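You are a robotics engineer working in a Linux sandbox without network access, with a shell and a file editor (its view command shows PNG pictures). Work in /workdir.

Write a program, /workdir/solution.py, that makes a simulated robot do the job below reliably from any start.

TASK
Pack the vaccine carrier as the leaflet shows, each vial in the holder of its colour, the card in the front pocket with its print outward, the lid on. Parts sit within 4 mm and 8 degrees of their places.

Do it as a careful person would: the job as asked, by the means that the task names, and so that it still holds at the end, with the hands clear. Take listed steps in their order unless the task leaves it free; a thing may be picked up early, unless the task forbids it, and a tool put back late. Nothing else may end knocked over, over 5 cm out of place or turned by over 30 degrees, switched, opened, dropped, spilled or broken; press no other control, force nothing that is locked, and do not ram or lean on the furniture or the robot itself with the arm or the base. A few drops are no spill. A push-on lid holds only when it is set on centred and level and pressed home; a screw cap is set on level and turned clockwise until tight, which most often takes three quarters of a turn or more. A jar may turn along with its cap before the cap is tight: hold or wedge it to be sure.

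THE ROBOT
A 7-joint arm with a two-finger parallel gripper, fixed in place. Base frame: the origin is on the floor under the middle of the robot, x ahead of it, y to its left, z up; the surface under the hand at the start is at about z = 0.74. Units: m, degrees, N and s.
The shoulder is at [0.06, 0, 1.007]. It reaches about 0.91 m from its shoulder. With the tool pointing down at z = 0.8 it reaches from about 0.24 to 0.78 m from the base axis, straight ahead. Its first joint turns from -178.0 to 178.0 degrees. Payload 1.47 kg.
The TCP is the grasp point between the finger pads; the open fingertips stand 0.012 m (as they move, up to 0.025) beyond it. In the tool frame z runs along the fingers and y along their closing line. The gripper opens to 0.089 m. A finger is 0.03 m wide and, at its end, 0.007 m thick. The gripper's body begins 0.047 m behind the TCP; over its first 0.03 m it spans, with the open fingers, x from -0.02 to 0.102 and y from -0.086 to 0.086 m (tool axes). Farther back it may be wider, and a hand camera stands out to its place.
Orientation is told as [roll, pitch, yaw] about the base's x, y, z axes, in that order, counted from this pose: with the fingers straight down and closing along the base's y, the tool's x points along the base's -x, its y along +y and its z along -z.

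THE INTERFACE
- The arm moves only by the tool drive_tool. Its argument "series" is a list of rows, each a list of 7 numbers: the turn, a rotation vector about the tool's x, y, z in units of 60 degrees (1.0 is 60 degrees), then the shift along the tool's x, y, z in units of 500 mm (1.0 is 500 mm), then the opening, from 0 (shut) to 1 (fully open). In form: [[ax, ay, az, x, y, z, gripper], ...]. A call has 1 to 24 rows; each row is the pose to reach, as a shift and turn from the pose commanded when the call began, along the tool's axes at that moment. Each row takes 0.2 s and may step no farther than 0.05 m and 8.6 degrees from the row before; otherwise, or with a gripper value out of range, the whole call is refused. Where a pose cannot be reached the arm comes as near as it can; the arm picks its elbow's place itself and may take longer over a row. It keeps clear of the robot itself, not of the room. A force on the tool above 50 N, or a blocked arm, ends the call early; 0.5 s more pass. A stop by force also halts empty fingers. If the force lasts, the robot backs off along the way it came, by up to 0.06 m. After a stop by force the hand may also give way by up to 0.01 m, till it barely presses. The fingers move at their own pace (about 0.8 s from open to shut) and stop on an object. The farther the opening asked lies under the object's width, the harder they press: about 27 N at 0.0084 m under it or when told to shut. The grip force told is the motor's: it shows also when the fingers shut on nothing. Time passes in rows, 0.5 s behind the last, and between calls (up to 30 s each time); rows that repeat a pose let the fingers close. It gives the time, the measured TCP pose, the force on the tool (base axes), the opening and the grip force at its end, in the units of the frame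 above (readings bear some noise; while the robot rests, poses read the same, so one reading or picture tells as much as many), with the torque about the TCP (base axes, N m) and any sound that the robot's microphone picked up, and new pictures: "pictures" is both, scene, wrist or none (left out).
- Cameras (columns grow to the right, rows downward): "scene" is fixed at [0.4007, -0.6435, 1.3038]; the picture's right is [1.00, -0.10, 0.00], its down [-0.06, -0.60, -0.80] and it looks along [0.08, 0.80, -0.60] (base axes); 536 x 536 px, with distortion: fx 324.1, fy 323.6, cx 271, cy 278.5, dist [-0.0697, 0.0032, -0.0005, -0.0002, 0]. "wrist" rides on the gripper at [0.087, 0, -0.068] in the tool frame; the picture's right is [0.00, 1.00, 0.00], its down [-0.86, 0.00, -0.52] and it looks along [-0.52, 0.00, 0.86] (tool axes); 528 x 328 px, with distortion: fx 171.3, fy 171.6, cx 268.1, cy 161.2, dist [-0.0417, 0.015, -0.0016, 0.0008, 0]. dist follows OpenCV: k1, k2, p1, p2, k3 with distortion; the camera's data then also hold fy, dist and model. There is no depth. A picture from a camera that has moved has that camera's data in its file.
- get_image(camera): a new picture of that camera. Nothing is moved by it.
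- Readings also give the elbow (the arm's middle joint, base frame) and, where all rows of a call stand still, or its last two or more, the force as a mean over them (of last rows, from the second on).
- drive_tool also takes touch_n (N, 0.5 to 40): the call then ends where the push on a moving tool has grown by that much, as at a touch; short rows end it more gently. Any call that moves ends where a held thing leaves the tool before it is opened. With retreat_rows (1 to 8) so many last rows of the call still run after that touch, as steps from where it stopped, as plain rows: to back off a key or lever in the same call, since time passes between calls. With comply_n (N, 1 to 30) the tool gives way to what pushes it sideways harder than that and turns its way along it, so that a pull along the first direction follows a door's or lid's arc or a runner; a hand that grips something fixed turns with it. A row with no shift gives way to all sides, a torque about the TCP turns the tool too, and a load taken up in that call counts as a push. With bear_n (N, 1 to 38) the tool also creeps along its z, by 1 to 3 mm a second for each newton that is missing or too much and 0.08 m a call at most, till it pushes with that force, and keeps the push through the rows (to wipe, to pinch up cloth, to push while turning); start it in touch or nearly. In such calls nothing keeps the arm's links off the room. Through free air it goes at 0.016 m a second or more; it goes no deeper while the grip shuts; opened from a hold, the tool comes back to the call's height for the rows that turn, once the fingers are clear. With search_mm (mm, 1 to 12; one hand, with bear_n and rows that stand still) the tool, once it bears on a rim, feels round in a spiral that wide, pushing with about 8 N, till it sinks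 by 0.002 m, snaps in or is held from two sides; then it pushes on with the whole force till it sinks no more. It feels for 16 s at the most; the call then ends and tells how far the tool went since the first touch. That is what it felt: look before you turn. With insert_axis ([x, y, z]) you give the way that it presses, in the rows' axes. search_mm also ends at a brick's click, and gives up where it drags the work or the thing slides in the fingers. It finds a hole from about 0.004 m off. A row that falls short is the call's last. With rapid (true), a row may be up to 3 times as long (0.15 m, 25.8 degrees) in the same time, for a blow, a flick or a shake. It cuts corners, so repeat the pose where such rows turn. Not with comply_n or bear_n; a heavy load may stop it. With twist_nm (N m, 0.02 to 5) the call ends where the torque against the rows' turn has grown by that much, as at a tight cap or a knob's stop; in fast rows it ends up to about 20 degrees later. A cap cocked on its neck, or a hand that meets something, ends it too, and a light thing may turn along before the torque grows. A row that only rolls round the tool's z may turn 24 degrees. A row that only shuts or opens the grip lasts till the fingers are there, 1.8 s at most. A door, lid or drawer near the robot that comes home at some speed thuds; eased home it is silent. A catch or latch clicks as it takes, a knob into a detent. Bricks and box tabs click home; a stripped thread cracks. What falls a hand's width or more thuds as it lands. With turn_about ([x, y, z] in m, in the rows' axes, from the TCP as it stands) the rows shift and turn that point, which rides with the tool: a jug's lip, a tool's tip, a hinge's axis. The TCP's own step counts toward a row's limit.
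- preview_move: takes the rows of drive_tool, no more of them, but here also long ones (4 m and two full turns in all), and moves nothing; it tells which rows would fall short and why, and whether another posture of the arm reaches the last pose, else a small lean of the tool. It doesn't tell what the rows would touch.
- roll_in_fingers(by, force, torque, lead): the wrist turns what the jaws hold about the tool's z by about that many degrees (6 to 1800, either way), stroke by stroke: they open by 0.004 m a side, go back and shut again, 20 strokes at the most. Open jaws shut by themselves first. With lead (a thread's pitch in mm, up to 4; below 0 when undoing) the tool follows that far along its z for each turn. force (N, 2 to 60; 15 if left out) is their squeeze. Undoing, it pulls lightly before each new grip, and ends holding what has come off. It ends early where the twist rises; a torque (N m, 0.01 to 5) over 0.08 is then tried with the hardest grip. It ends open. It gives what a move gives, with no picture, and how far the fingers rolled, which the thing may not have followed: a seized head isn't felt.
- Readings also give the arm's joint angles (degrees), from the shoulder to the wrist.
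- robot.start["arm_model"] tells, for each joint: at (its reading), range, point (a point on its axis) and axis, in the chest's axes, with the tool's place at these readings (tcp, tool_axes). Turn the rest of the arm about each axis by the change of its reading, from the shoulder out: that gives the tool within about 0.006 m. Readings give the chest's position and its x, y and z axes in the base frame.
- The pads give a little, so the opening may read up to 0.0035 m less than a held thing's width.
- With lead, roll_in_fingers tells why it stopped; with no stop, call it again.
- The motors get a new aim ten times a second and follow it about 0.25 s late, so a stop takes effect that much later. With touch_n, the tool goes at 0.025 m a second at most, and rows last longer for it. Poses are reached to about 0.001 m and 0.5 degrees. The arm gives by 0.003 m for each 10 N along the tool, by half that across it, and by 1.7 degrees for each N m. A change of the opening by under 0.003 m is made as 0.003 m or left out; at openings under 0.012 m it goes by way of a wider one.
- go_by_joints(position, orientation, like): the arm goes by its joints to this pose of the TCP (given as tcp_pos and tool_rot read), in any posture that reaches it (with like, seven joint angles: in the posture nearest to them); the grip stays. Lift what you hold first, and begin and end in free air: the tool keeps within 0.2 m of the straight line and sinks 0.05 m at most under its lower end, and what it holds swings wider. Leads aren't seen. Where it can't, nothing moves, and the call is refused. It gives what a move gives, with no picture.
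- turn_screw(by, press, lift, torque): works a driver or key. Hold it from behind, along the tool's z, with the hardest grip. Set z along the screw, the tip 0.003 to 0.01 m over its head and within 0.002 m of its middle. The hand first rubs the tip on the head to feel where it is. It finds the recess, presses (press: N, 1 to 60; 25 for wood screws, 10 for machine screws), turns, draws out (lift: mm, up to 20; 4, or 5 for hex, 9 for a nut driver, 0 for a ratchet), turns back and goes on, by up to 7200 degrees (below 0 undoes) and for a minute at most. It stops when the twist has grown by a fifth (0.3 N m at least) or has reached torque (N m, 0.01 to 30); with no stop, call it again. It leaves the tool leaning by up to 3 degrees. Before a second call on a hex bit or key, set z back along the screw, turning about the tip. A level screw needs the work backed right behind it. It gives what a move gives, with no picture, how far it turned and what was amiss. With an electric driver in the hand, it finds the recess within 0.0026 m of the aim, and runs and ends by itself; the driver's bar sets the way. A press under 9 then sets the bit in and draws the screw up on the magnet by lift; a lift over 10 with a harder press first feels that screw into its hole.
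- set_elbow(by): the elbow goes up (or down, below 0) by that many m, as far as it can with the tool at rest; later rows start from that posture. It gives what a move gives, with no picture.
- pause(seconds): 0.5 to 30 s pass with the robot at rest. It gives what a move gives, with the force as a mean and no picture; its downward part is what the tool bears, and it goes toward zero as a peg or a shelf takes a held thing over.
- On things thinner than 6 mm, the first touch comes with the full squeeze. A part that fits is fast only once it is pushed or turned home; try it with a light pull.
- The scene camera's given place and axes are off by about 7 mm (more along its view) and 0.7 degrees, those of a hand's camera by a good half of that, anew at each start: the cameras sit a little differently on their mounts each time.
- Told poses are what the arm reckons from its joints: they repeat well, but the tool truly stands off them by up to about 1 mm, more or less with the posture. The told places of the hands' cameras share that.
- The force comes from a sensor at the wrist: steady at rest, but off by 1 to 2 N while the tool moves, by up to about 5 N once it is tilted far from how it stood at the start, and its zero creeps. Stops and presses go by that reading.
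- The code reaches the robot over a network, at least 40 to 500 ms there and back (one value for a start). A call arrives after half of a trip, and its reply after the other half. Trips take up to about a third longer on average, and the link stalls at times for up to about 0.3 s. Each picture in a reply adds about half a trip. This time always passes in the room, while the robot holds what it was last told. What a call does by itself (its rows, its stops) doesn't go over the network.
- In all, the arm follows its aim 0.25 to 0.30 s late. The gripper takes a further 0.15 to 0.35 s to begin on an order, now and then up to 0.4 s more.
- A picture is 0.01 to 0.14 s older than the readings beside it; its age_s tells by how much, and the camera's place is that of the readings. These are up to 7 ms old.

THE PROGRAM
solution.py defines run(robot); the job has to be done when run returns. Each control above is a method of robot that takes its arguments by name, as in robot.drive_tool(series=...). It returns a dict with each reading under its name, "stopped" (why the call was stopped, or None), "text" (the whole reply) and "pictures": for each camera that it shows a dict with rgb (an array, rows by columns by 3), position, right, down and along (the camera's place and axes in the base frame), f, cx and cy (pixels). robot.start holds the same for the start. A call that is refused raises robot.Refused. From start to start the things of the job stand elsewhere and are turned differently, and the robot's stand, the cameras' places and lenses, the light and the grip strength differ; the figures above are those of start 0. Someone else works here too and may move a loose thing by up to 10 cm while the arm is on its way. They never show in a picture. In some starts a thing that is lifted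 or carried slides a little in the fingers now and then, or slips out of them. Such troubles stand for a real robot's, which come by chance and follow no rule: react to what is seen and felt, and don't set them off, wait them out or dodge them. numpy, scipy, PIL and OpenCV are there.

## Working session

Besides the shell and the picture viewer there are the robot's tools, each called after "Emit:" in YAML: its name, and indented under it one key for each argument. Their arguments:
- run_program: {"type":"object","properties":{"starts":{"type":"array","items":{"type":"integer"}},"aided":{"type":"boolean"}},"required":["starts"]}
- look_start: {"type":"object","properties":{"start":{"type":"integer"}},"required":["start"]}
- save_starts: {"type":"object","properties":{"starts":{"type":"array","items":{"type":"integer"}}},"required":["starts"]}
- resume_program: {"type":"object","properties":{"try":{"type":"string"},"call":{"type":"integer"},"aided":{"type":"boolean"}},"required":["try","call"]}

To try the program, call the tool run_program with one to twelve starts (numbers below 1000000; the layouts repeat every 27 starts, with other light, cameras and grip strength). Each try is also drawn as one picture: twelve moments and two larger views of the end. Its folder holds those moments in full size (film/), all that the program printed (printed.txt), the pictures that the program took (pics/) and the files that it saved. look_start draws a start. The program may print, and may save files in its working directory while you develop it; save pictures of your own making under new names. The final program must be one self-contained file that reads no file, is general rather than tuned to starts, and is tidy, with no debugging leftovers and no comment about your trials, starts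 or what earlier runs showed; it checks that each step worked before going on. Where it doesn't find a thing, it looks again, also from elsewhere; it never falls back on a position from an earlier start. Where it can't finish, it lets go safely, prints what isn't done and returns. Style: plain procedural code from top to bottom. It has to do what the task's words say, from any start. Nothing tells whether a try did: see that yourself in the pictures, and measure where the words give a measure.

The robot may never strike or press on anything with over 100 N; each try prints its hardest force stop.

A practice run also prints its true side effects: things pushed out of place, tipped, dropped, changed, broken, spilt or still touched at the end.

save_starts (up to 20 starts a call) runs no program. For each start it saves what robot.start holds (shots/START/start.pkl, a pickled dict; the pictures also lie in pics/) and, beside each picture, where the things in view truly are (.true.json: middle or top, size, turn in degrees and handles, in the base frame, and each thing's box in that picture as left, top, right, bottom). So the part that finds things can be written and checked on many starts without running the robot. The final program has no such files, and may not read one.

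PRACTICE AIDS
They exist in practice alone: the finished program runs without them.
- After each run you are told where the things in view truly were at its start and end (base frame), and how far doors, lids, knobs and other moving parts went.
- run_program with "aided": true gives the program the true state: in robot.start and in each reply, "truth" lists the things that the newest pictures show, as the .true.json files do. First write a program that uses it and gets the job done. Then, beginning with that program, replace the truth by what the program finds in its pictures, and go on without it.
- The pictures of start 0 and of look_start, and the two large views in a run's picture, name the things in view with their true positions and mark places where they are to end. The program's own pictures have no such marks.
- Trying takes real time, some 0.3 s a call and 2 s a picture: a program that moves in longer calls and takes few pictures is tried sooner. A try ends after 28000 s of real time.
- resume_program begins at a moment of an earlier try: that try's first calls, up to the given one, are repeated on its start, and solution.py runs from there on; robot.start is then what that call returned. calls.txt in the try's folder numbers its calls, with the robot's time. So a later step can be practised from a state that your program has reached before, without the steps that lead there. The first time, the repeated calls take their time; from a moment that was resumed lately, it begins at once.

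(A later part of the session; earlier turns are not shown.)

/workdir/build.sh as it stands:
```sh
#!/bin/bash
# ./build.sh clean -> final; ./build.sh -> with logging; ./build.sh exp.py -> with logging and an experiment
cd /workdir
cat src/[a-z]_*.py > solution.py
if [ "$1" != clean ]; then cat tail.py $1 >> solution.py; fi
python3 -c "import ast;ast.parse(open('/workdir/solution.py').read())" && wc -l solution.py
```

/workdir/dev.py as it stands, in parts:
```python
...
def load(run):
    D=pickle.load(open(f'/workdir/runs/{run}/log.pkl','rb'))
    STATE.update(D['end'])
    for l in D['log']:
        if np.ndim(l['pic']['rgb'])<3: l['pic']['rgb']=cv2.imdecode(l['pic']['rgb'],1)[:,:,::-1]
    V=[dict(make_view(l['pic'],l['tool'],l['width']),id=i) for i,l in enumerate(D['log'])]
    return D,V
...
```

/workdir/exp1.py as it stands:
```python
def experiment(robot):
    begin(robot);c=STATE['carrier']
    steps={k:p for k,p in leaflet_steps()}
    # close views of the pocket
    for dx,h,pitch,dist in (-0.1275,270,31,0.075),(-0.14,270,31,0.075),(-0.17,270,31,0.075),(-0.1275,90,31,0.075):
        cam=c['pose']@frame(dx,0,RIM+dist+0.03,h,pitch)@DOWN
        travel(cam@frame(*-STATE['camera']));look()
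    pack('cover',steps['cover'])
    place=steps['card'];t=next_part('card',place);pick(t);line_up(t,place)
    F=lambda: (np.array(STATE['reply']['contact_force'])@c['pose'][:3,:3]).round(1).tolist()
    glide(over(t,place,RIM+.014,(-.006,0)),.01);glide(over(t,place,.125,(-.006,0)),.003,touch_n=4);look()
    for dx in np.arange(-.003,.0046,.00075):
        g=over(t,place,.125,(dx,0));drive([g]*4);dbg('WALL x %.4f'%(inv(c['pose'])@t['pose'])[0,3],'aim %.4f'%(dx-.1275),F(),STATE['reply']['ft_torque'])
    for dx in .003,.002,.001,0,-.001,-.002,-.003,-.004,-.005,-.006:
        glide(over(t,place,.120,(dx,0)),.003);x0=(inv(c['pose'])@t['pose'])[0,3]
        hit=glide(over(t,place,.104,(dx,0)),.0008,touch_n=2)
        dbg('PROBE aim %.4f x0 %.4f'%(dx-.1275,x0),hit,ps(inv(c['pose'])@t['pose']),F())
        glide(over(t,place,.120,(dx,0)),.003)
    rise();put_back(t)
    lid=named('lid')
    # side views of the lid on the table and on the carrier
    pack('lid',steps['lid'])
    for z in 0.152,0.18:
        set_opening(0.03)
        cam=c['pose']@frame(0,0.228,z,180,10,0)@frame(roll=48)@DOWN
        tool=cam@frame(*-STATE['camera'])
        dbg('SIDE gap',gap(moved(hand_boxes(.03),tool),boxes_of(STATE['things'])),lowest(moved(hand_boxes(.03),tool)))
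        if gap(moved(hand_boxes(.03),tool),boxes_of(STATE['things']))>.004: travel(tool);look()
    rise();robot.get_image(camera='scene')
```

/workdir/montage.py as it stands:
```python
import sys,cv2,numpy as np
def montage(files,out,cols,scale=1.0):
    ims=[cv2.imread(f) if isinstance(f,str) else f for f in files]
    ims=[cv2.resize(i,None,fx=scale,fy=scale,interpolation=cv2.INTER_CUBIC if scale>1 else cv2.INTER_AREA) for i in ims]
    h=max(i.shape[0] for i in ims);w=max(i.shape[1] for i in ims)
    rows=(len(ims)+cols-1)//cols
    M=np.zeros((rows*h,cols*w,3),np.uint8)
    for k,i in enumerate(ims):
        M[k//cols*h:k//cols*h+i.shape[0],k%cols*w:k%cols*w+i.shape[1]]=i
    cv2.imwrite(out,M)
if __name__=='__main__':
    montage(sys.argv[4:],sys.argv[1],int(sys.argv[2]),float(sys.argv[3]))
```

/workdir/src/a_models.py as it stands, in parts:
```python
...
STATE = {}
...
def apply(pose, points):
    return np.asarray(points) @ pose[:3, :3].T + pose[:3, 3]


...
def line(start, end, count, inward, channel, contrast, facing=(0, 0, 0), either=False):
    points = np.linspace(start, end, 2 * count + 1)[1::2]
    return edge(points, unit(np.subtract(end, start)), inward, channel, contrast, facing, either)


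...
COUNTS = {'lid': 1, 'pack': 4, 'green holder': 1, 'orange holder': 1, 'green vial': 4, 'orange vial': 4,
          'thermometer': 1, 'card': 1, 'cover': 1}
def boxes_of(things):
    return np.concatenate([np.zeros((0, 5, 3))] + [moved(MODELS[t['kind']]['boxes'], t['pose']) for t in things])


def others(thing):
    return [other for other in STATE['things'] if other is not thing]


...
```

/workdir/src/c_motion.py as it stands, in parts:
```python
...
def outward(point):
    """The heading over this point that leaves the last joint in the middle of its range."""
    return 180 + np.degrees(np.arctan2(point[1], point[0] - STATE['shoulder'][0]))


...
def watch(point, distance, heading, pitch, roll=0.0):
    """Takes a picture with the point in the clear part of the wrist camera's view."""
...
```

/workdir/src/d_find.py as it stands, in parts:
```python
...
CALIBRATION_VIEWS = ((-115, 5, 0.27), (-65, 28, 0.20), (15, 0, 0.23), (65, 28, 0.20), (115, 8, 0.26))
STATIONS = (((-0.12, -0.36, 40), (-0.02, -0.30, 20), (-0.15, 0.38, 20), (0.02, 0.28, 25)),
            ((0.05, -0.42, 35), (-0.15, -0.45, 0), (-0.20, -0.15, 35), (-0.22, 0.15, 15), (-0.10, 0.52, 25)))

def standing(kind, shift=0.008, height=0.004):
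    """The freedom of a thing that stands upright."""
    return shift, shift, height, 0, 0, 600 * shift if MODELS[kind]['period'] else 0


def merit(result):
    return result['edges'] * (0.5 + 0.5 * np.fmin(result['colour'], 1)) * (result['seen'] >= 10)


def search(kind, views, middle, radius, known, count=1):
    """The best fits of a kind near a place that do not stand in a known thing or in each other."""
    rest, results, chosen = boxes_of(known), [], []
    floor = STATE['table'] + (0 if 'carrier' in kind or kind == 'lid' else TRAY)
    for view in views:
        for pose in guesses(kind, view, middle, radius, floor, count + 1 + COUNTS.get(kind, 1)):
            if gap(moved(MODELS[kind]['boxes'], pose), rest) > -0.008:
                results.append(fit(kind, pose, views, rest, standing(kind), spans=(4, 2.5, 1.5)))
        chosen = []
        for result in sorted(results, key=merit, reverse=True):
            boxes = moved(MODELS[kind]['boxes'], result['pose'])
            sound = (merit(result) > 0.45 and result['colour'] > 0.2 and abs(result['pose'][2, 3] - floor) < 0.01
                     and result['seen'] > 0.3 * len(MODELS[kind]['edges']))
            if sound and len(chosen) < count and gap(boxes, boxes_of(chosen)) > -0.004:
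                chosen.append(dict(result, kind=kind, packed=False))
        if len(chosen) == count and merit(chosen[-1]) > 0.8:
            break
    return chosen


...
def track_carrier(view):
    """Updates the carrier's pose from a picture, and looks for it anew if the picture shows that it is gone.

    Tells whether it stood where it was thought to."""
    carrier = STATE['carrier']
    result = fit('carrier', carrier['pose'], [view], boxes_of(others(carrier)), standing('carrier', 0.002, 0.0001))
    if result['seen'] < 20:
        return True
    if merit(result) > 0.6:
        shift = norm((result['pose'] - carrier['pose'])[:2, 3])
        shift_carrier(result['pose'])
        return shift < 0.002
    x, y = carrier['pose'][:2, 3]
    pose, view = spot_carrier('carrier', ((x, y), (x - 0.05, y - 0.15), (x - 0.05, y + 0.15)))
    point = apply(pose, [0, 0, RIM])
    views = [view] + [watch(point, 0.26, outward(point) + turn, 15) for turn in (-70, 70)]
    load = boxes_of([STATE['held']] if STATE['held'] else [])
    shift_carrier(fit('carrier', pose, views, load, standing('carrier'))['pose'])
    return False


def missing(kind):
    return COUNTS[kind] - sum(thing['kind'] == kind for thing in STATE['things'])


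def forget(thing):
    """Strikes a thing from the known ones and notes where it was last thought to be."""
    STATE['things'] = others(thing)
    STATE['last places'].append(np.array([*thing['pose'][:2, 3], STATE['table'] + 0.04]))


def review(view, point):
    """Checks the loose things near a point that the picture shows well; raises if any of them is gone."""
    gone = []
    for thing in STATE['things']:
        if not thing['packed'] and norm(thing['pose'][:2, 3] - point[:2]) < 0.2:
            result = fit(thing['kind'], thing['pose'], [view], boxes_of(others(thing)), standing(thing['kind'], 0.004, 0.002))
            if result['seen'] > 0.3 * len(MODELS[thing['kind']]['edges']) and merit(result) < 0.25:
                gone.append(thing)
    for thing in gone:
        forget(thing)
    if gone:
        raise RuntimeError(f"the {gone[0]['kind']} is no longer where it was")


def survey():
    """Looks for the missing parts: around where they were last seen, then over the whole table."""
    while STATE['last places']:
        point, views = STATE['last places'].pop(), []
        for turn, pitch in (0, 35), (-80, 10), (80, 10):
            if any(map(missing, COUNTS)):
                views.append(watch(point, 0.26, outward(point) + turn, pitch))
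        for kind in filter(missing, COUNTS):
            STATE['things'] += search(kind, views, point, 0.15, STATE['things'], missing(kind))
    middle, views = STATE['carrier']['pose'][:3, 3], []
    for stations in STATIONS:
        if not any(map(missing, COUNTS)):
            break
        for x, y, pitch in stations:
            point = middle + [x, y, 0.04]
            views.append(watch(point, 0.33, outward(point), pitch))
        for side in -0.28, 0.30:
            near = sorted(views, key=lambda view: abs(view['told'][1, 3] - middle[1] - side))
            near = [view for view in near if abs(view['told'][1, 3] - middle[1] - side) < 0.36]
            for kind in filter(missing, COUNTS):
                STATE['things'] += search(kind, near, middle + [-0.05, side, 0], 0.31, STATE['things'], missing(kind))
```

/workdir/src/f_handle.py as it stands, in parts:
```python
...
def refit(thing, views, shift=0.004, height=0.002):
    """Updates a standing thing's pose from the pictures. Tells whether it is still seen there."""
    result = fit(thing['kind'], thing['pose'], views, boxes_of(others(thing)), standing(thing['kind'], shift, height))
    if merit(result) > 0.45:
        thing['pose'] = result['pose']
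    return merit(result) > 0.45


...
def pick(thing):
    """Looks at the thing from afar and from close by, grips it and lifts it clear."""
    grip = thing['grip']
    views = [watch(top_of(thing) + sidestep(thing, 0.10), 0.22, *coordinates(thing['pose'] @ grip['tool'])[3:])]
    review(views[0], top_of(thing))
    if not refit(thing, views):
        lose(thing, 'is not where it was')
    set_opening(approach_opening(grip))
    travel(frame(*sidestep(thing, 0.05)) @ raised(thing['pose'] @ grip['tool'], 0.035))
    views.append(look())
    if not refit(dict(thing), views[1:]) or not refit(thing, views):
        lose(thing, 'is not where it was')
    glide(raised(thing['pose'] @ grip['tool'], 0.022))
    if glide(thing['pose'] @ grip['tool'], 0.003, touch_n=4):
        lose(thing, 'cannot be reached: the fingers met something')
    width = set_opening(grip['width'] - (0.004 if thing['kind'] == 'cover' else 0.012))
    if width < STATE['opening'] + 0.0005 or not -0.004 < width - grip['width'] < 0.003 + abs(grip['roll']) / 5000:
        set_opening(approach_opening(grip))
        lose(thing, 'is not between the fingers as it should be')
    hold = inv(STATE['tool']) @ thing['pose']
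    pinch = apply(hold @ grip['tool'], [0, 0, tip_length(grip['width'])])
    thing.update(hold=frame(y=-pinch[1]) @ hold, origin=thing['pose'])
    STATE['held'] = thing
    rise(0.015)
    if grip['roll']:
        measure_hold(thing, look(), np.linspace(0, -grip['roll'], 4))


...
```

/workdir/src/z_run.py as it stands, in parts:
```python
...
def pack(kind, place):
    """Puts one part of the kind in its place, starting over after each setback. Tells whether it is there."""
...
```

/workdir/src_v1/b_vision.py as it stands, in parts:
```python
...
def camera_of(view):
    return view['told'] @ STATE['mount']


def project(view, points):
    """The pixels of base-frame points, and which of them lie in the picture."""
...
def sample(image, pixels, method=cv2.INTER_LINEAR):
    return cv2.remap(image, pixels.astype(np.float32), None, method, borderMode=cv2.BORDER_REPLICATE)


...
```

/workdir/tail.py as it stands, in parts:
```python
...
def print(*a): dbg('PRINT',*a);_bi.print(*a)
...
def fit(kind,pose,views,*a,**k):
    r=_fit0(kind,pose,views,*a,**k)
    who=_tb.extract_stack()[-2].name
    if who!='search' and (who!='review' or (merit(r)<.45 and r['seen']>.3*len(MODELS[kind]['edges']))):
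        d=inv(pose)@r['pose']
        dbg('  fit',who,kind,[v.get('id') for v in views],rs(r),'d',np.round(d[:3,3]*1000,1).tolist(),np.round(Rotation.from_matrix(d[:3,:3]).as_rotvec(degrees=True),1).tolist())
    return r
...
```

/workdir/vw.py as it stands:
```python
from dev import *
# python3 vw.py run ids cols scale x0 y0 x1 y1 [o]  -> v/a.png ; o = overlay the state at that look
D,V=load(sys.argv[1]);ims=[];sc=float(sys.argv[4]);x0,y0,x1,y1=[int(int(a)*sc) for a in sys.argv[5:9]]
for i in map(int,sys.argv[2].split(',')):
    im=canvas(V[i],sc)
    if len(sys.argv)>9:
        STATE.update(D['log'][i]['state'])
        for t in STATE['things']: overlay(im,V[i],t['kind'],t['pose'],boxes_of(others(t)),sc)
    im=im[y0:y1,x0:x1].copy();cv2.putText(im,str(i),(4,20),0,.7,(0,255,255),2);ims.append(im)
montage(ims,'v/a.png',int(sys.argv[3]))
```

Emit:
run_program:
  starts: [4,3]
  aided: true

```text
start 4: the program ran to its end; ended at 94 s after 42 calls; force stops 0; side effects: cold box is still touched; picture: runs/012_start4/film.png
truly, at the start (base frame, m): vaccine carrier middle [0.572, 0.148, 0.814], turned -88.0 degrees; coolant pack middle [0.422, -0.085, 0.799], turned -90.0 degrees; coolant pack middle [0.484, -0.085, 0.799], turned -90.0 degrees; coolant pack middle [0.546, -0.085, 0.799], turned -90.0 degrees; coolant pack middle [0.608, -0.085, 0.799], turned -90.0 degrees; green vial holder middle [0.432, 0.538, 0.758], turned -90.0 degrees; green-capped vial middle [0.377, 0.59, 0.767], turned -120.0 degrees; green-capped vial middle [0.377, 0.479, 0.767], turned -95.0 degrees; green-capped vial middle [0.377, 0.442, 0.767], turned -70.0 degrees; green-capped vial middle [0.377, 0.368, 0.767], turned -45.0 degrees; orange vial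 holder middle [0.432, 0.382, 0.758], turned -90.0 degrees; orange-capped vial middle [0.377, 0.553, 0.767], turned -120.0 degrees; orange-capped vial middle [0.377, 0.516, 0.767], turned -95.0 degrees; orange-capped vial middle [0.377, 0.405, 0.767], turned -70.0 degrees; orange-capped vial middle [0.377, 0.331, 0.767], turned -45.0 degrees; carrier thermometer middle [0.463, -0.205, 0.769], turned -90.0 degrees
truly, at the end (base frame, m): vaccine carrier middle [0.572, 0.148, 0.814], turned -88.0 degrees; coolant pack middle [0.422, -0.085, 0.799], turned -90.0 degrees; coolant pack middle [0.484, -0.085, 0.799], turned -90.0 degrees; coolant pack middle [0.546, -0.085, 0.799], turned -90.0 degrees; coolant pack middle [0.608, -0.085, 0.799], turned -90.0 degrees; green-capped vial middle [0.377, 0.368, 0.767], turned -45.0 degrees; orange vial holder middle [0.432, 0.382, 0.758], turned -90.0 degrees; orange-capped vial middle [0.377, 0.331, 0.767], turned -45.0 degrees; carrier thermometer middle [0.463, -0.205, 0.769], turned -90.0 degrees; foam cover middle [0.57, -0.245, 0.76], turned -90.0 degrees; record card middle [0.415, -0.265, 0.799], turned -90.0 degrees; carrier lid middle [0.615, 0.427, 0.773], turned -177.0 degrees; coolant tray middle [0.515, -0.165, 0.757], turned -90.0 degrees; vial tray middle [0.405, 0.46, 0.746], turned -90.0 degrees
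Traceback (most recent call last):
  File "solution.py", line 1166, in run
    try: globals().get('experiment',_run0)(robot)
         ~~~~~~~~~~~~~~~~~~~~~~~~~~~~~~~~~^^^^^^^
  File "solution.py", line 1177, in experiment
    travel(cam@frame(*-STATE['camera']));look()
    ~~~~~~^^^^^^^^^^^^^^^^^^^^^^^^^^^^^^
  File "solution.py", line 597, in travel
    glide(goal)
    ~~~~~^^^^^^
  File "solution.py", line 563, in glide
    raise RuntimeError('the arm fell short of its goal')
RuntimeError: the arm fell short of its goal

END cpu 11 time 94.2 calls 43 pics 17

start 3: the program ran to its end; ended at 78 s after 32 calls; force stops 0; side effects: cold box is still touched; picture: runs/012_start3/film.png
truly, at the start (base frame, m): vaccine carrier middle [0.694, 0.093, 0.814], turned -89.0 degrees; coolant pack middle [0.573, -0.142, 0.799], turned -90.0 degrees; coolant pack middle [0.635, -0.141, 0.799], turned -90.0 degrees; coolant pack middle [0.697, -0.141, 0.799], turned -90.0 degrees; coolant pack middle [0.759, -0.14, 0.799], turned -90.0 degrees; green vial holder middle [0.585, 0.483, 0.758], turned -88.0 degrees; green-capped vial middle [0.528, 0.533, 0.767], turned -118.0 degrees; green-capped vial middle [0.532, 0.423, 0.767], turned -93.0 degrees; green-capped vial middle [0.533, 0.386, 0.767], turned -68.0 degrees; green-capped vial middle [0.535, 0.312, 0.767], turned -43.0 degrees; orange vial holder middle [0.59, 0.327, 0.758], turned -88.0 degrees; orange-capped vial middle [0.529, 0.496, 0.767], turned -118.0 degrees; orange-capped vial middle [0.53, 0.46, 0.767], turned -93.0 degrees; orange-capped vial middle [0.534, 0.349, 0.767], turned -68.0 degrees; orange-capped vial middle [0.536, 0.275, 0.767], turned -43.0 degrees; carrier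 thermometer middle [0.508, -0.319, 0.765], turned -86.0 degrees
truly, at the end (base frame, m): vaccine carrier middle [0.694, 0.093, 0.814], turned -89.0 degrees; coolant pack middle [0.573, -0.142, 0.799], turned -90.0 degrees; coolant pack middle [0.635, -0.141, 0.799], turned -90.0 degrees; coolant pack middle [0.697, -0.141, 0.799], turned -90.0 degrees; coolant pack middle [0.759, -0.14, 0.799], turned -90.0 degrees; green vial holder middle [0.585, 0.483, 0.758], turned -88.0 degrees; green-capped vial middle [0.528, 0.533, 0.767], turned -118.0 degrees; green-capped vial middle [0.532, 0.423, 0.767], turned -93.0 degrees; green-capped vial middle [0.533, 0.386, 0.767], turned -68.0 degrees; green-capped vial middle [0.535, 0.312, 0.767], turned -43.0 degrees; orange vial holder middle [0.59, 0.327, 0.758], turned -88.0 degrees; orange-capped vial middle [0.529, 0.496, 0.767], turned -118.0 degrees; orange-capped vial middle [0.53, 0.46, 0.767], turned -93.0 degrees; orange-capped vial middle [0.534, 0.349, 0.767], turned -68.0 degrees; orange-capped vial middle [0.536, 0.275, 0.767], turned -43.0 degrees; carrier thermometer middle [0.508, -0.319, 0.765], turned -86.0 degrees
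Traceback (most recent call last):
  File "solution.py", line 1166, in run
    try: globals().get('experiment',_run0)(robot)
         ~~~~~~~~~~~~~~~~~~~~~~~~~~~~~~~~~^^^^^^^
  File "solution.py", line 1177, in experiment
    travel(cam@frame(*-STATE['camera']));look()
    ~~~~~~^^^^^^^^^^^^^^^^^^^^^^^^^^^^^^
  File "solution.py", line 597, in travel
    glide(goal)
    ~~~~~^^^^^^
  File "solution.py", line 563, in glide
    raise RuntimeError('the arm fell short of its goal')
RuntimeError: the arm fell short of its goal

END cpu 7 time 78.0 calls 33 pics 12
```

```bash
cd /workdir && tail -22 runs/012_start4/dbg.txt | cut -c1-220 | grep -v "^ *[~F]" ; python3 vw.py 012_start4 10,11,12,13,14,15,16 4 0.75 0 0 528 328; head -30 runs/012_start4/dbg.txt | cut -c1-200 | grep -E "LOOK|drive"
```

```text
LOOK 13 experiment/begin/survey/watch call 30 [0.31, 0.252, 1.023, 225.2, 14.9, 0.3] q [20, -39, 20, 144, 17, 59, -14]
LOOK 14 experiment/begin/survey/watch call 32 [0.418, 0.578, 1.008, 238.4, 25.2, 0.2] q [30, 26, 36, 90, -22, 45, 13]
  search card [7, 6, 10, 12, 11] 
  search card [8, 9, 13, 14] 
LOOK 15 _run_code/experiment call 35 [0.45, 0.105, 0.89, 272.0, 31.1, -0.2] q [-12, -5, 13, 139, 41, 55, -118]
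LOOK 16 _run_code/experiment call 39 [0.437, 0.105, 0.891, 272.0, 30.8, 0.3] q [-16, -8, 17, 142, 42, 55, -119]
  drive 42 {} t 94.2 stop  err 0.0119 [0.4116, 0.1042, 0.9012] F [1.2, 4.7, 18.2] w 0.0899 [-14.4, -15.3, 14.8, 147.1, 43.8, 55.9, -121.0]
PRINT Traceback (most recent call last):
    try: globals().get('experiment',_run0)(robot)
    travel(cam@frame(*-STATE['camera']));look()
    glide(goal)
    raise RuntimeError('the arm fell short of its goal')
RuntimeError: the arm fell short of its goal

END cpu 11 time 94.2 calls 43 pics 17
LOOK 0 begin/find_carrier/spot_carrier/watch call 3 [0.493, 0.096, 1.093, 192.4, 22.1, 0.0] q [12, -24, 0, 127, 0, 55, 0]
LOOK 1 experiment/begin/find_carrier/watch call 5 [0.582, 0.184, 1.082, 81.5, 4.9, -0.0] q [11, 19, 14, 74, -8, 90, 122]
LOOK 2 experiment/begin/find_carrier/watch call 7 [0.518, 0.218, 0.986, 131.2, 27.9, 0.0] q [18, 4, 20, 112, -33, 65, 101]
LOOK 3 experiment/begin/find_carrier/watch call 9 [0.555, 0.137, 1.045, 211.2, 0.2, 0.2] q [8, 6, 8, 96, -1, 77, -15]
LOOK 4 experiment/begin/find_carrier/watch call 11 [0.564, 0.062, 0.986, 261.6, 28.0, -0.1] q [-3, 4, -1, 112, 31, 65, -100]
LOOK 5 experiment/begin/find_carrier/watch call 13 [0.607, 0.118, 1.07, 311.0, 7.9, -0.1] q [5, 21, 6, 72, 5, 91, -121]
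LOOK 6 experiment/begin/survey/watch call 16 [0.35, -0.156, 1.002, 152.0, 27.9, -0.2] q [-20, -53, -8, 162, -10, 43, 7]
LOOK 7 experiment/begin/survey/watch call 18 [0.472, -0.127, 1.015, 162.5, 20.0, 0.0] q [-10, -23, -7, 138, -4, 45, 4]
  drive 19 {} t 45.0 stop  err 0.0035 [0.3726, 0.4566, 1.0168] F [-0.5, -0.1, -0.6] w 0.0888 [27.1, 0.5, 28.5, 114.9, 0.1, 44.7, -0.2]
LOOK 8 experiment/begin/survey/watch call 20 [0.373, 0.457, 1.017, 235.6, 19.9, -0.3] q [27, 0, 28, 115, 0, 45, 0]
LOOK 9 experiment/begin/survey/watch call 22 [0.512, 0.36, 1.008, 218.7, 25.0, 0.2] q [19, 3, 20, 116, -2, 36, 2]
LOOK 10 experiment/begin/survey/watch call 24 [0.494, -0.209, 0.984, 154.3, 35.1, -0.2] q [-18, -17, -8, 147, -6, 15, 5]
```

View /workdir/v/a.png

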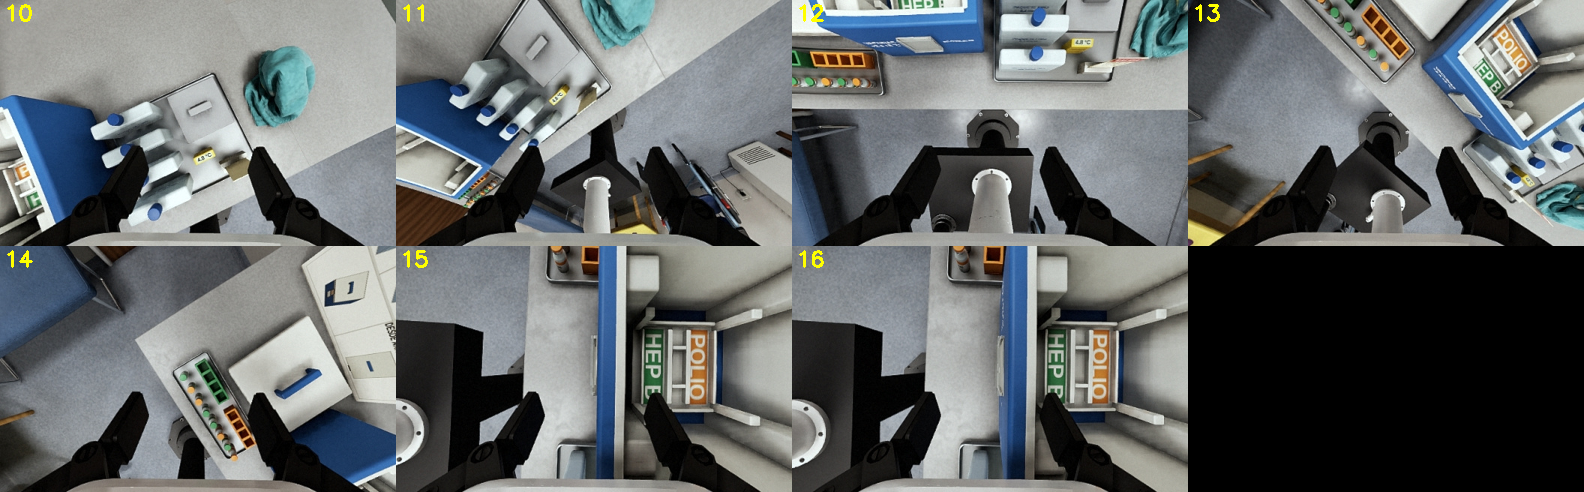

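```bash
cd /workdir && python3 - <<'E'
from dev import *
D,V=load('012_start4');c=STATE['carrier']['pose'];ims=[]
for i in 15,16:
    print(apply(inv(c),camera_of(V[i])[:3,3]))
    # level map at the pocket's top
    for z in .112,:
        xs=np.arange(-.140,-.115,.0000625);ys=np.arange(-.04,.04,.0000625*2)
        P=np.stack(np.meshgrid(xs,ys),-1);P=np.concatenate([P,np.full(P.shape[:2]+(1,),z)],-1)
        im=sample(V[i]['rgb'],project(V[i],apply(c,P))[0],cv2.INTER_CUBIC)
        im=np.clip(im,0,255).astype(np.uint8)[:,:,::-1].copy()
        for x in range(-139,-115):
            u=int((x/1000+.140)/.0000625);cv2.line(im,(u,0),(u,25 if x%5==0 else 10),(0,255,255),1)
            if x%5==0: cv2.putText(im,str(x),(u-20,42),0,.5,(0,255,255),1)
        ims.append(im)
    ims.append(cv2.resize(np.clip(V[i]['rgb'][95:202,235:302],0,255).astype(np.uint8)[:,:,::-1],None,fx=6,fy=6,interpolation=cv2.INTER_CUBIC))
montage(ims,'v/a.png',4)
E
```

```text
[-0.12439869 -0.00183145  0.24887037]
[-0.13754025 -0.00044312  0.24939766]
```

View /workdir/v/a.png

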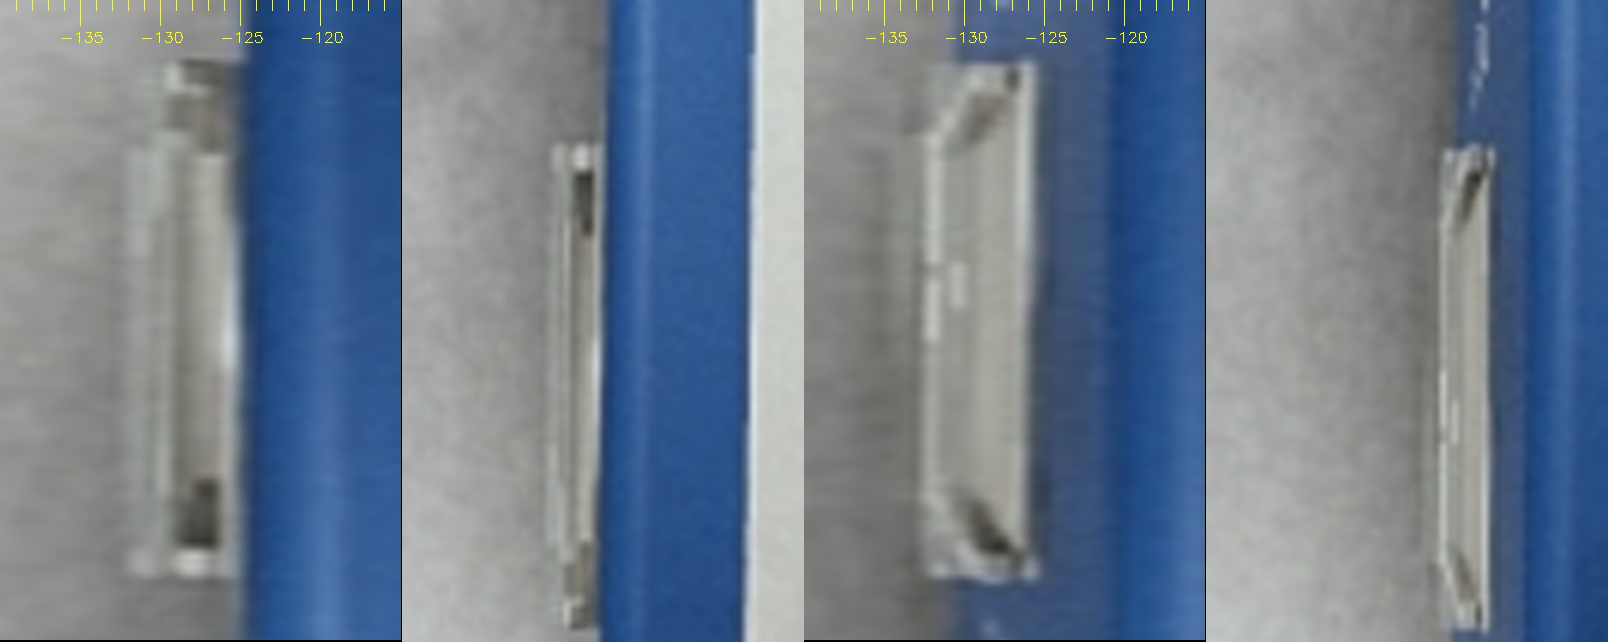

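```bash
cd /workdir && python3 - <<'E'
p='/workdir/src/d_find.py';s=open(p).read()
i=s.index('STATIONS = ');j=s.index('\n\n\ndef standing')
s=s[:i]+'''# Viewpoints as shifts along x and y, a turn from the outward heading, and a pitch.
AROUND = ((0, 0, 0, 20), (-0.12, 0, -70, 10), (0, 0, 80, 10))
STATIONS = (((-0.24, -0.36, -55, 10), (-0.02, -0.30, 0, 20), (-0.15, 0.38, 0, 20), (0.02, 0.28, 0, 25)),
            ((0.05, -0.42, 0, 35), (-0.22, -0.48, -30, 5), (-0.20, -0.12, 80, 10), (-0.20, 0.18, 60, 10), (-0.10, 0.52, 0, 25)))'''+s[j:]
i=s.index('def survey')
s=s[:i]+'''def views_from(stations, middle, distance):
    points = [np.array([middle[0] + x, middle[1] + y, STATE['table'] + 0.04]) for x, y, _, _ in stations]
    return [watch(point, distance, outward(point) + turn, pitch) for point, (_, _, turn, pitch) in zip(points, stations)]


def survey():
    """Looks for the missing parts: around where they were last seen, then over the whole table."""
    while STATE['last places']:
        point = STATE['last places'].pop()
        views = views_from(AROUND, point, 0.26) if any(map(missing, COUNTS)) else []
        for kind in filter(missing, COUNTS):
            STATE['things'] += search(kind, views, point, 0.15, STATE['things'], missing(kind))
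    middle, views = STATE['carrier']['pose'][:3, 3], []
    for stations in STATIONS:
        if any(map(missing, COUNTS)):
            views += views_from(stations, middle, 0.33)
        for side in -0.28, 0.30:
            near = sorted(views, key=lambda view: abs(view['told'][1, 3] - middle[1] - side))
            near = [view for view in near if abs(view['told'][1, 3] - middle[1] - side) < 0.36]
            for kind in filter(missing, COUNTS):
                STATE['things'] += search(kind, near, middle + [-0.05, side, 0], 0.31, STATE['things'], missing(kind))


'''
s=s.replace("append(np.array([*thing['pose'][:2, 3], STATE['table'] + 0.04]))","append(thing['pose'][:3, 3])")
open(p,'w').write(s)
s=open('/workdir/exp1.py').read()
i=s.index('    # close views');j=s.index("    pack('cover'")
s=s[:i]+s[j:]
s=s.replace("for dx in .003,.002,.001,0,-.001,-.002,-.003,-.004,-.005,-.006:","for dx in .002,.001,.0005,0,-.0005,-.001,-.0015,-.002,-.0025,-.003,-.004,-.005:")
open('/workdir/exp1.py','w').write(s)
E
./build.sh exp1.py
```

```text
1197 solution.py
```

Emit:
run_program:
  starts: [4,3]
  aided: true

```text
start 4: the program ran to its end; ended at 300 s after 148 calls; force stops 0; side effects: none; picture: runs/013_start4/film.png
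truly, at the start (base frame, m): vaccine carrier middle [0.572, 0.148, 0.814], turned -88.0 degrees; coolant pack middle [0.422, -0.085, 0.799], turned -90.0 degrees; coolant pack middle [0.484, -0.085, 0.799], turned -90.0 degrees; coolant pack middle [0.546, -0.085, 0.799], turned -90.0 degrees; coolant pack middle [0.608, -0.085, 0.799], turned -90.0 degrees; green vial holder middle [0.432, 0.538, 0.758], turned -90.0 degrees; green-capped vial middle [0.377, 0.59, 0.767], turned -120.0 degrees; green-capped vial middle [0.377, 0.479, 0.767], turned -95.0 degrees; green-capped vial middle [0.377, 0.442, 0.767], turned -70.0 degrees; green-capped vial middle [0.377, 0.368, 0.767], turned -45.0 degrees; orange vial holder middle [0.432, 0.382, 0.758], turned -90.0 degrees; orange-capped vial middle [0.377, 0.553, 0.767], turned -120.0 degrees; orange-capped vial middle [0.377, 0.516, 0.767], turned -95.0 degrees; orange-capped vial middle [0.377, 0.405, 0.767], turned -70.0 degrees; orange-capped vial middle [0.377, 0.331, 0.767], turned -45.0 degrees; carrier thermometer middle [0.463, -0.205, 0.769], turned -90.0 degrees
truly, at the end (base frame, m): vaccine carrier middle [0.572, 0.148, 0.814], turned -88.0 degrees; coolant pack middle [0.422, -0.085, 0.799], turned -90.0 degrees; coolant pack middle [0.484, -0.085, 0.799], turned -90.0 degrees; coolant pack middle [0.546, -0.085, 0.799], turned -90.0 degrees; coolant pack middle [0.608, -0.085, 0.799], turned -90.0 degrees; green vial holder middle [0.432, 0.538, 0.758], turned -90.0 degrees; orange vial holder middle [0.432, 0.382, 0.758], turned -90.0 degrees; orange-capped vial middle [0.377, 0.331, 0.767], turned -45.0 degrees; carrier thermometer middle [0.463, -0.205, 0.769], turned -90.0 degrees; foam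 cover middle [0.57, -0.245, 0.76], turned -90.0 degrees; record card middle [0.415, -0.265, 0.799], turned -90.0 degrees; carrier lid middle [0.615, 0.427, 0.773], turned -177.0 degrees; coolant tray middle [0.515, -0.165, 0.757], turned -90.0 degrees; teal pyjama top middle [0.54, -0.464, 0.771], its own corners (two of the hem, then the upper outer ends) [[0.47, -0.467, 0.741], [0.531, -0.466, 0.742], [0.57, -0.561, 0.741], [0.483, -0.384, 0.745]], the middle of its top edge [0.624, -0.463, 0.743], 19% lying open
Setback: the cover is not where it was.
Setback: the cover is not where it was.
Setback: the cover is not where it was.
Setback: the cover is not where it was.
Setback: the cover is not where it was.
Setback: the cover is not where it was.
Setback: the cover is not where it was.
Traceback (most recent call last):
  File "solution.py", line 1168, in run
    try: globals().get('experiment',_run0)(robot)
         ~~~~~~~~~~~~~~~~~~~~~~~~~~~~~~~~~^^^^^^^
  File "solution.py", line 1177, in experiment
    place=steps['card'];t=next_part('card',place);pick(t);line_up(t,place)
                                                  ~~~~^^^
  File "solution.py", line 1150, in w
    r=f(*a,**k)
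  File "solution.py", line 883, in pick
    lose(thing, 'is not where it was')
    ~~~~^^^^^^^^^^^^^^^^^^^^^^^^^^^^^^
  File "solution.py", line 853, in lose
    raise RuntimeError(f"the {thing['kind']} {why}")
RuntimeError: the card is not where it was

END cpu 10 time 299.6 calls 149 pics 47

start 3: the program ran to its end; ended at 321 s after 141 calls; force stops 0; side effects: none; picture: runs/013_start3/film.png
truly, at the start (base frame, m): vaccine carrier middle [0.694, 0.093, 0.814], turned -89.0 degrees; coolant pack middle [0.573, -0.142, 0.799], turned -90.0 degrees; coolant pack middle [0.635, -0.141, 0.799], turned -90.0 degrees; coolant pack middle [0.697, -0.141, 0.799], turned -90.0 degrees; coolant pack middle [0.759, -0.14, 0.799], turned -90.0 degrees; green vial holder middle [0.585, 0.483, 0.758], turned -88.0 degrees; green-capped vial middle [0.528, 0.533, 0.767], turned -118.0 degrees; green-capped vial middle [0.532, 0.423, 0.767], turned -93.0 degrees; green-capped vial middle [0.533, 0.386, 0.767], turned -68.0 degrees; green-capped vial middle [0.535, 0.312, 0.767], turned -43.0 degrees; orange vial holder middle [0.59, 0.327, 0.758], turned -88.0 degrees; orange-capped vial middle [0.529, 0.496, 0.767], turned -118.0 degrees; orange-capped vial middle [0.53, 0.46, 0.767], turned -93.0 degrees; orange-capped vial middle [0.534, 0.349, 0.767], turned -68.0 degrees; orange-capped vial middle [0.536, 0.275, 0.767], turned -43.0 degrees; carrier thermometer middle [0.508, -0.319, 0.765], turned -86.0 degrees
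truly, at the end (base frame, m): vaccine carrier middle [0.694, 0.093, 0.814], turned -89.0 degrees; coolant pack middle [0.573, -0.142, 0.799], turned -90.0 degrees; coolant pack middle [0.635, -0.141, 0.799], turned -90.0 degrees; coolant pack middle [0.697, -0.141, 0.799], turned -90.0 degrees; coolant pack middle [0.759, -0.14, 0.799], turned -90.0 degrees; green vial holder middle [0.585, 0.483, 0.758], turned -88.0 degrees; green-capped vial middle [0.528, 0.533, 0.767], turned -118.0 degrees; green-capped vial middle [0.532, 0.423, 0.767], turned -93.0 degrees; green-capped vial middle [0.533, 0.386, 0.767], turned -68.0 degrees; green-capped vial middle [0.535, 0.312, 0.767], turned -43.0 degrees; orange vial holder middle [0.59, 0.327, 0.758], turned -88.0 degrees; orange-capped vial middle [0.529, 0.496, 0.767], turned -118.0 degrees; orange-capped vial middle [0.53, 0.46, 0.767], turned -93.0 degrees; orange-capped vial middle [0.534, 0.349, 0.767], turned -68.0 degrees; orange-capped vial middle [0.536, 0.275, 0.767], turned -43.0 degrees; carrier thermometer middle [0.508, -0.319, 0.765], turned -86.0 degrees
Setback: the cover is not where it was.
Setback: the cover is not where it was.
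Setback: the cover is not where it was.
Setback: the cover is not where it was.
Setback: the cover is not where it was.
Setback: the cover is not where it was.
Setback: the cover is not where it was.
Traceback (most recent call last):
  File "solution.py", line 1168, in run
    try: globals().get('experiment',_run0)(robot)
         ~~~~~~~~~~~~~~~~~~~~~~~~~~~~~~~~~^^^^^^^
  File "solution.py", line 1177, in experiment
    place=steps['card'];t=next_part('card',place);pick(t);line_up(t,place)
                                                  ~~~~^^^
  File "solution.py", line 1150, in w
    r=f(*a,**k)
  File "solution.py", line 883, in pick
    lose(thing, 'is not where it was')
    ~~~~^^^^^^^^^^^^^^^^^^^^^^^^^^^^^^
  File "solution.py", line 853, in lose
    raise RuntimeError(f"the {thing['kind']} {why}")
RuntimeError: the card is not where it was

END cpu 10 time 320.4 calls 142 pics 47
```

```bash
cd /workdir && python3 - <<'E'
p='/workdir/src/f_handle.py';s=open(p).read()
s=s.replace("if not refit(dict(thing), views[1:]) or not refit(thing, views):","if merit(measure(thing, views[1:])) < 0.35 or not refit(thing, views):")
s=s.replace("result = fit(thing['kind'], thing['pose'], views, boxes_of(others(thing)), standing(thing['kind'], shift, height))","result = measure(thing, views, shift, height)")
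open(p,'w').write(s)
p='/workdir/src/d_find.py';s=open(p).read()
s=s.replace('''def search(kind''','''def measure(thing, views, shift=0.004, height=0.002):
    """Fits a known, standing thing to the pictures anew."""
    return fit(thing['kind'], thing['pose'], views, boxes_of(others(thing)), standing(thing['kind'], shift, height))


def search(kind''')
s=s.replace("result = fit(thing['kind'], thing['pose'], [view], boxes_of(others(thing)), standing(thing['kind'], 0.004, 0.002))","result = measure(thing, [view])")
s=s.replace("result = fit('carrier', carrier['pose'], [view], boxes_of(others(carrier)), standing('carrier', 0.002, 0.0001))","result = measure(carrier, [view], 0.002, 0.0001)")
open(p,'w').write(s)
p='/workdir/tail.py';s=open(p).read()
s=s.replace("    who=_tb.extract_stack()[-2].name\n","    st=_tb.extract_stack();who=st[-3 if st[-2].name=='measure' else -2].name\n")
open(p,'w').write(s)
E
./build.sh exp1.py; grep -E "search card" runs/013_start*/dbg.txt | head -4
```

```text
1202 solution.py
runs/013_start3/dbg.txt:  search card [7, 6] (0.5678 -0.3228 0.7416 y-0.1 t0.0) e0.92 c0.75 n78
runs/013_start4/dbg.txt:  search card [7, 6] (0.4148 -0.2645 0.7434 y-0.3 t0.0) e0.91 c0.50 n78
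```

Emit:
run_program:
  starts: [4,3]
  aided: true

```text
start 4: the program ran to its end; ended at 673 s after 347 calls; force stops 0; side effects: none; picture: runs/014_start4/film.png
truly, at the start (base frame, m): vaccine carrier middle [0.572, 0.148, 0.814], turned -88.0 degrees; coolant pack middle [0.422, -0.085, 0.799], turned -90.0 degrees; coolant pack middle [0.484, -0.085, 0.799], turned -90.0 degrees; coolant pack middle [0.546, -0.085, 0.799], turned -90.0 degrees; coolant pack middle [0.608, -0.085, 0.799], turned -90.0 degrees; green vial holder middle [0.432, 0.538, 0.758], turned -90.0 degrees; green-capped vial middle [0.377, 0.59, 0.767], turned -120.0 degrees; green-capped vial middle [0.377, 0.479, 0.767], turned -95.0 degrees; green-capped vial middle [0.377, 0.442, 0.767], turned -70.0 degrees; green-capped vial middle [0.377, 0.368, 0.767], turned -45.0 degrees; orange vial holder middle [0.432, 0.382, 0.758], turned -90.0 degrees; orange-capped vial middle [0.377, 0.553, 0.767], turned -120.0 degrees; orange-capped vial middle [0.377, 0.516, 0.767], turned -95.0 degrees; orange-capped vial middle [0.377, 0.405, 0.767], turned -70.0 degrees; orange-capped vial middle [0.377, 0.331, 0.767], turned -45.0 degrees; carrier thermometer middle [0.463, -0.205, 0.769], turned -90.0 degrees
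truly, at the end (base frame, m): vaccine carrier middle [0.572, 0.148, 0.814], turned -88.0 degrees; coolant pack middle [0.422, -0.085, 0.799], turned -90.0 degrees; coolant pack middle [0.484, -0.085, 0.799], turned -90.0 degrees; coolant pack middle [0.546, -0.085, 0.799], turned -90.0 degrees; coolant pack middle [0.608, -0.085, 0.799], turned -90.0 degrees; green vial holder middle [0.432, 0.538, 0.758], turned -90.0 degrees; green-capped vial middle [0.377, 0.479, 0.767], turned -95.0 degrees; green-capped vial middle [0.377, 0.442, 0.767], turned -70.0 degrees; green-capped vial middle [0.377, 0.368, 0.767], turned -45.0 degrees; orange vial holder middle [0.432, 0.382, 0.758], turned -90.0 degrees; orange-capped vial middle [0.377, 0.516, 0.767], turned -95.0 degrees; orange-capped vial middle [0.377, 0.405, 0.767], turned -70.0 degrees; orange-capped vial middle [0.377, 0.331, 0.767], turned -45.0 degrees; carrier thermometer middle [0.463, -0.205, 0.769], turned -90.0 degrees; record card middle [0.348, -0.264, 0.748], turned -89.0 degrees; carrier lid middle [0.575, 0.148, 0.911], turned -89.0 degrees
Setback: the arm fell short of its goal.
Setback: the arm fell short of its goal.
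Setback: the arm fell short of its goal.
Setback: the arm fell short of its goal.
Setback: the arm fell short of its goal.
Setback: the arm fell short of its goal.
Setback: the arm fell short of its goal.
END cpu 8 time 672.5 calls 347 pics 48

start 3: the program ran to its end; ended at 760 s after 352 calls; force stops 0; side effects: none; picture: runs/014_start3/film.png
truly, at the start (base frame, m): vaccine carrier middle [0.694, 0.093, 0.814], turned -89.0 degrees; coolant pack middle [0.573, -0.142, 0.799], turned -90.0 degrees; coolant pack middle [0.635, -0.141, 0.799], turned -90.0 degrees; coolant pack middle [0.697, -0.141, 0.799], turned -90.0 degrees; coolant pack middle [0.759, -0.14, 0.799], turned -90.0 degrees; green vial holder middle [0.585, 0.483, 0.758], turned -88.0 degrees; green-capped vial middle [0.528, 0.533, 0.767], turned -118.0 degrees; green-capped vial middle [0.532, 0.423, 0.767], turned -93.0 degrees; green-capped vial middle [0.533, 0.386, 0.767], turned -68.0 degrees; green-capped vial middle [0.535, 0.312, 0.767], turned -43.0 degrees; orange vial holder middle [0.59, 0.327, 0.758], turned -88.0 degrees; orange-capped vial middle [0.529, 0.496, 0.767], turned -118.0 degrees; orange-capped vial middle [0.53, 0.46, 0.767], turned -93.0 degrees; orange-capped vial middle [0.534, 0.349, 0.767], turned -68.0 degrees; orange-capped vial middle [0.536, 0.275, 0.767], turned -43.0 degrees; carrier thermometer middle [0.508, -0.319, 0.765], turned -86.0 degrees
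truly, at the end (base frame, m): vaccine carrier middle [0.694, 0.093, 0.814], turned -89.0 degrees; coolant pack middle [0.573, -0.142, 0.799], turned -90.0 degrees; coolant pack middle [0.635, -0.141, 0.799], turned -90.0 degrees; coolant pack middle [0.697, -0.141, 0.799], turned -90.0 degrees; coolant pack middle [0.759, -0.14, 0.799], turned -90.0 degrees; green vial holder middle [0.585, 0.483, 0.758], turned -88.0 degrees; green-capped vial middle [0.528, 0.533, 0.767], turned -118.0 degrees; green-capped vial middle [0.532, 0.423, 0.767], turned -93.0 degrees; green-capped vial middle [0.533, 0.386, 0.767], turned -68.0 degrees; green-capped vial middle [0.535, 0.312, 0.767], turned -43.0 degrees; orange vial holder middle [0.59, 0.327, 0.758], turned -88.0 degrees; orange-capped vial middle [0.529, 0.496, 0.767], turned -118.0 degrees; orange-capped vial middle [0.53, 0.46, 0.767], turned -93.0 degrees; orange-capped vial middle [0.534, 0.349, 0.767], turned -68.0 degrees; orange-capped vial middle [0.536, 0.275, 0.767], turned -43.0 degrees; carrier thermometer middle [0.508, -0.319, 0.765], turned -86.0 degrees
Setback: the arm fell short of its goal.
Setback: the arm fell short of its goal.
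Setback: the arm fell short of its goal.
Setback: the arm fell short of its goal.
Setback: the arm fell short of its goal.
Setback: the arm fell short of its goal.
Setback: the arm fell short of its goal.
END cpu 8 time 759.5 calls 352 pics 49
```

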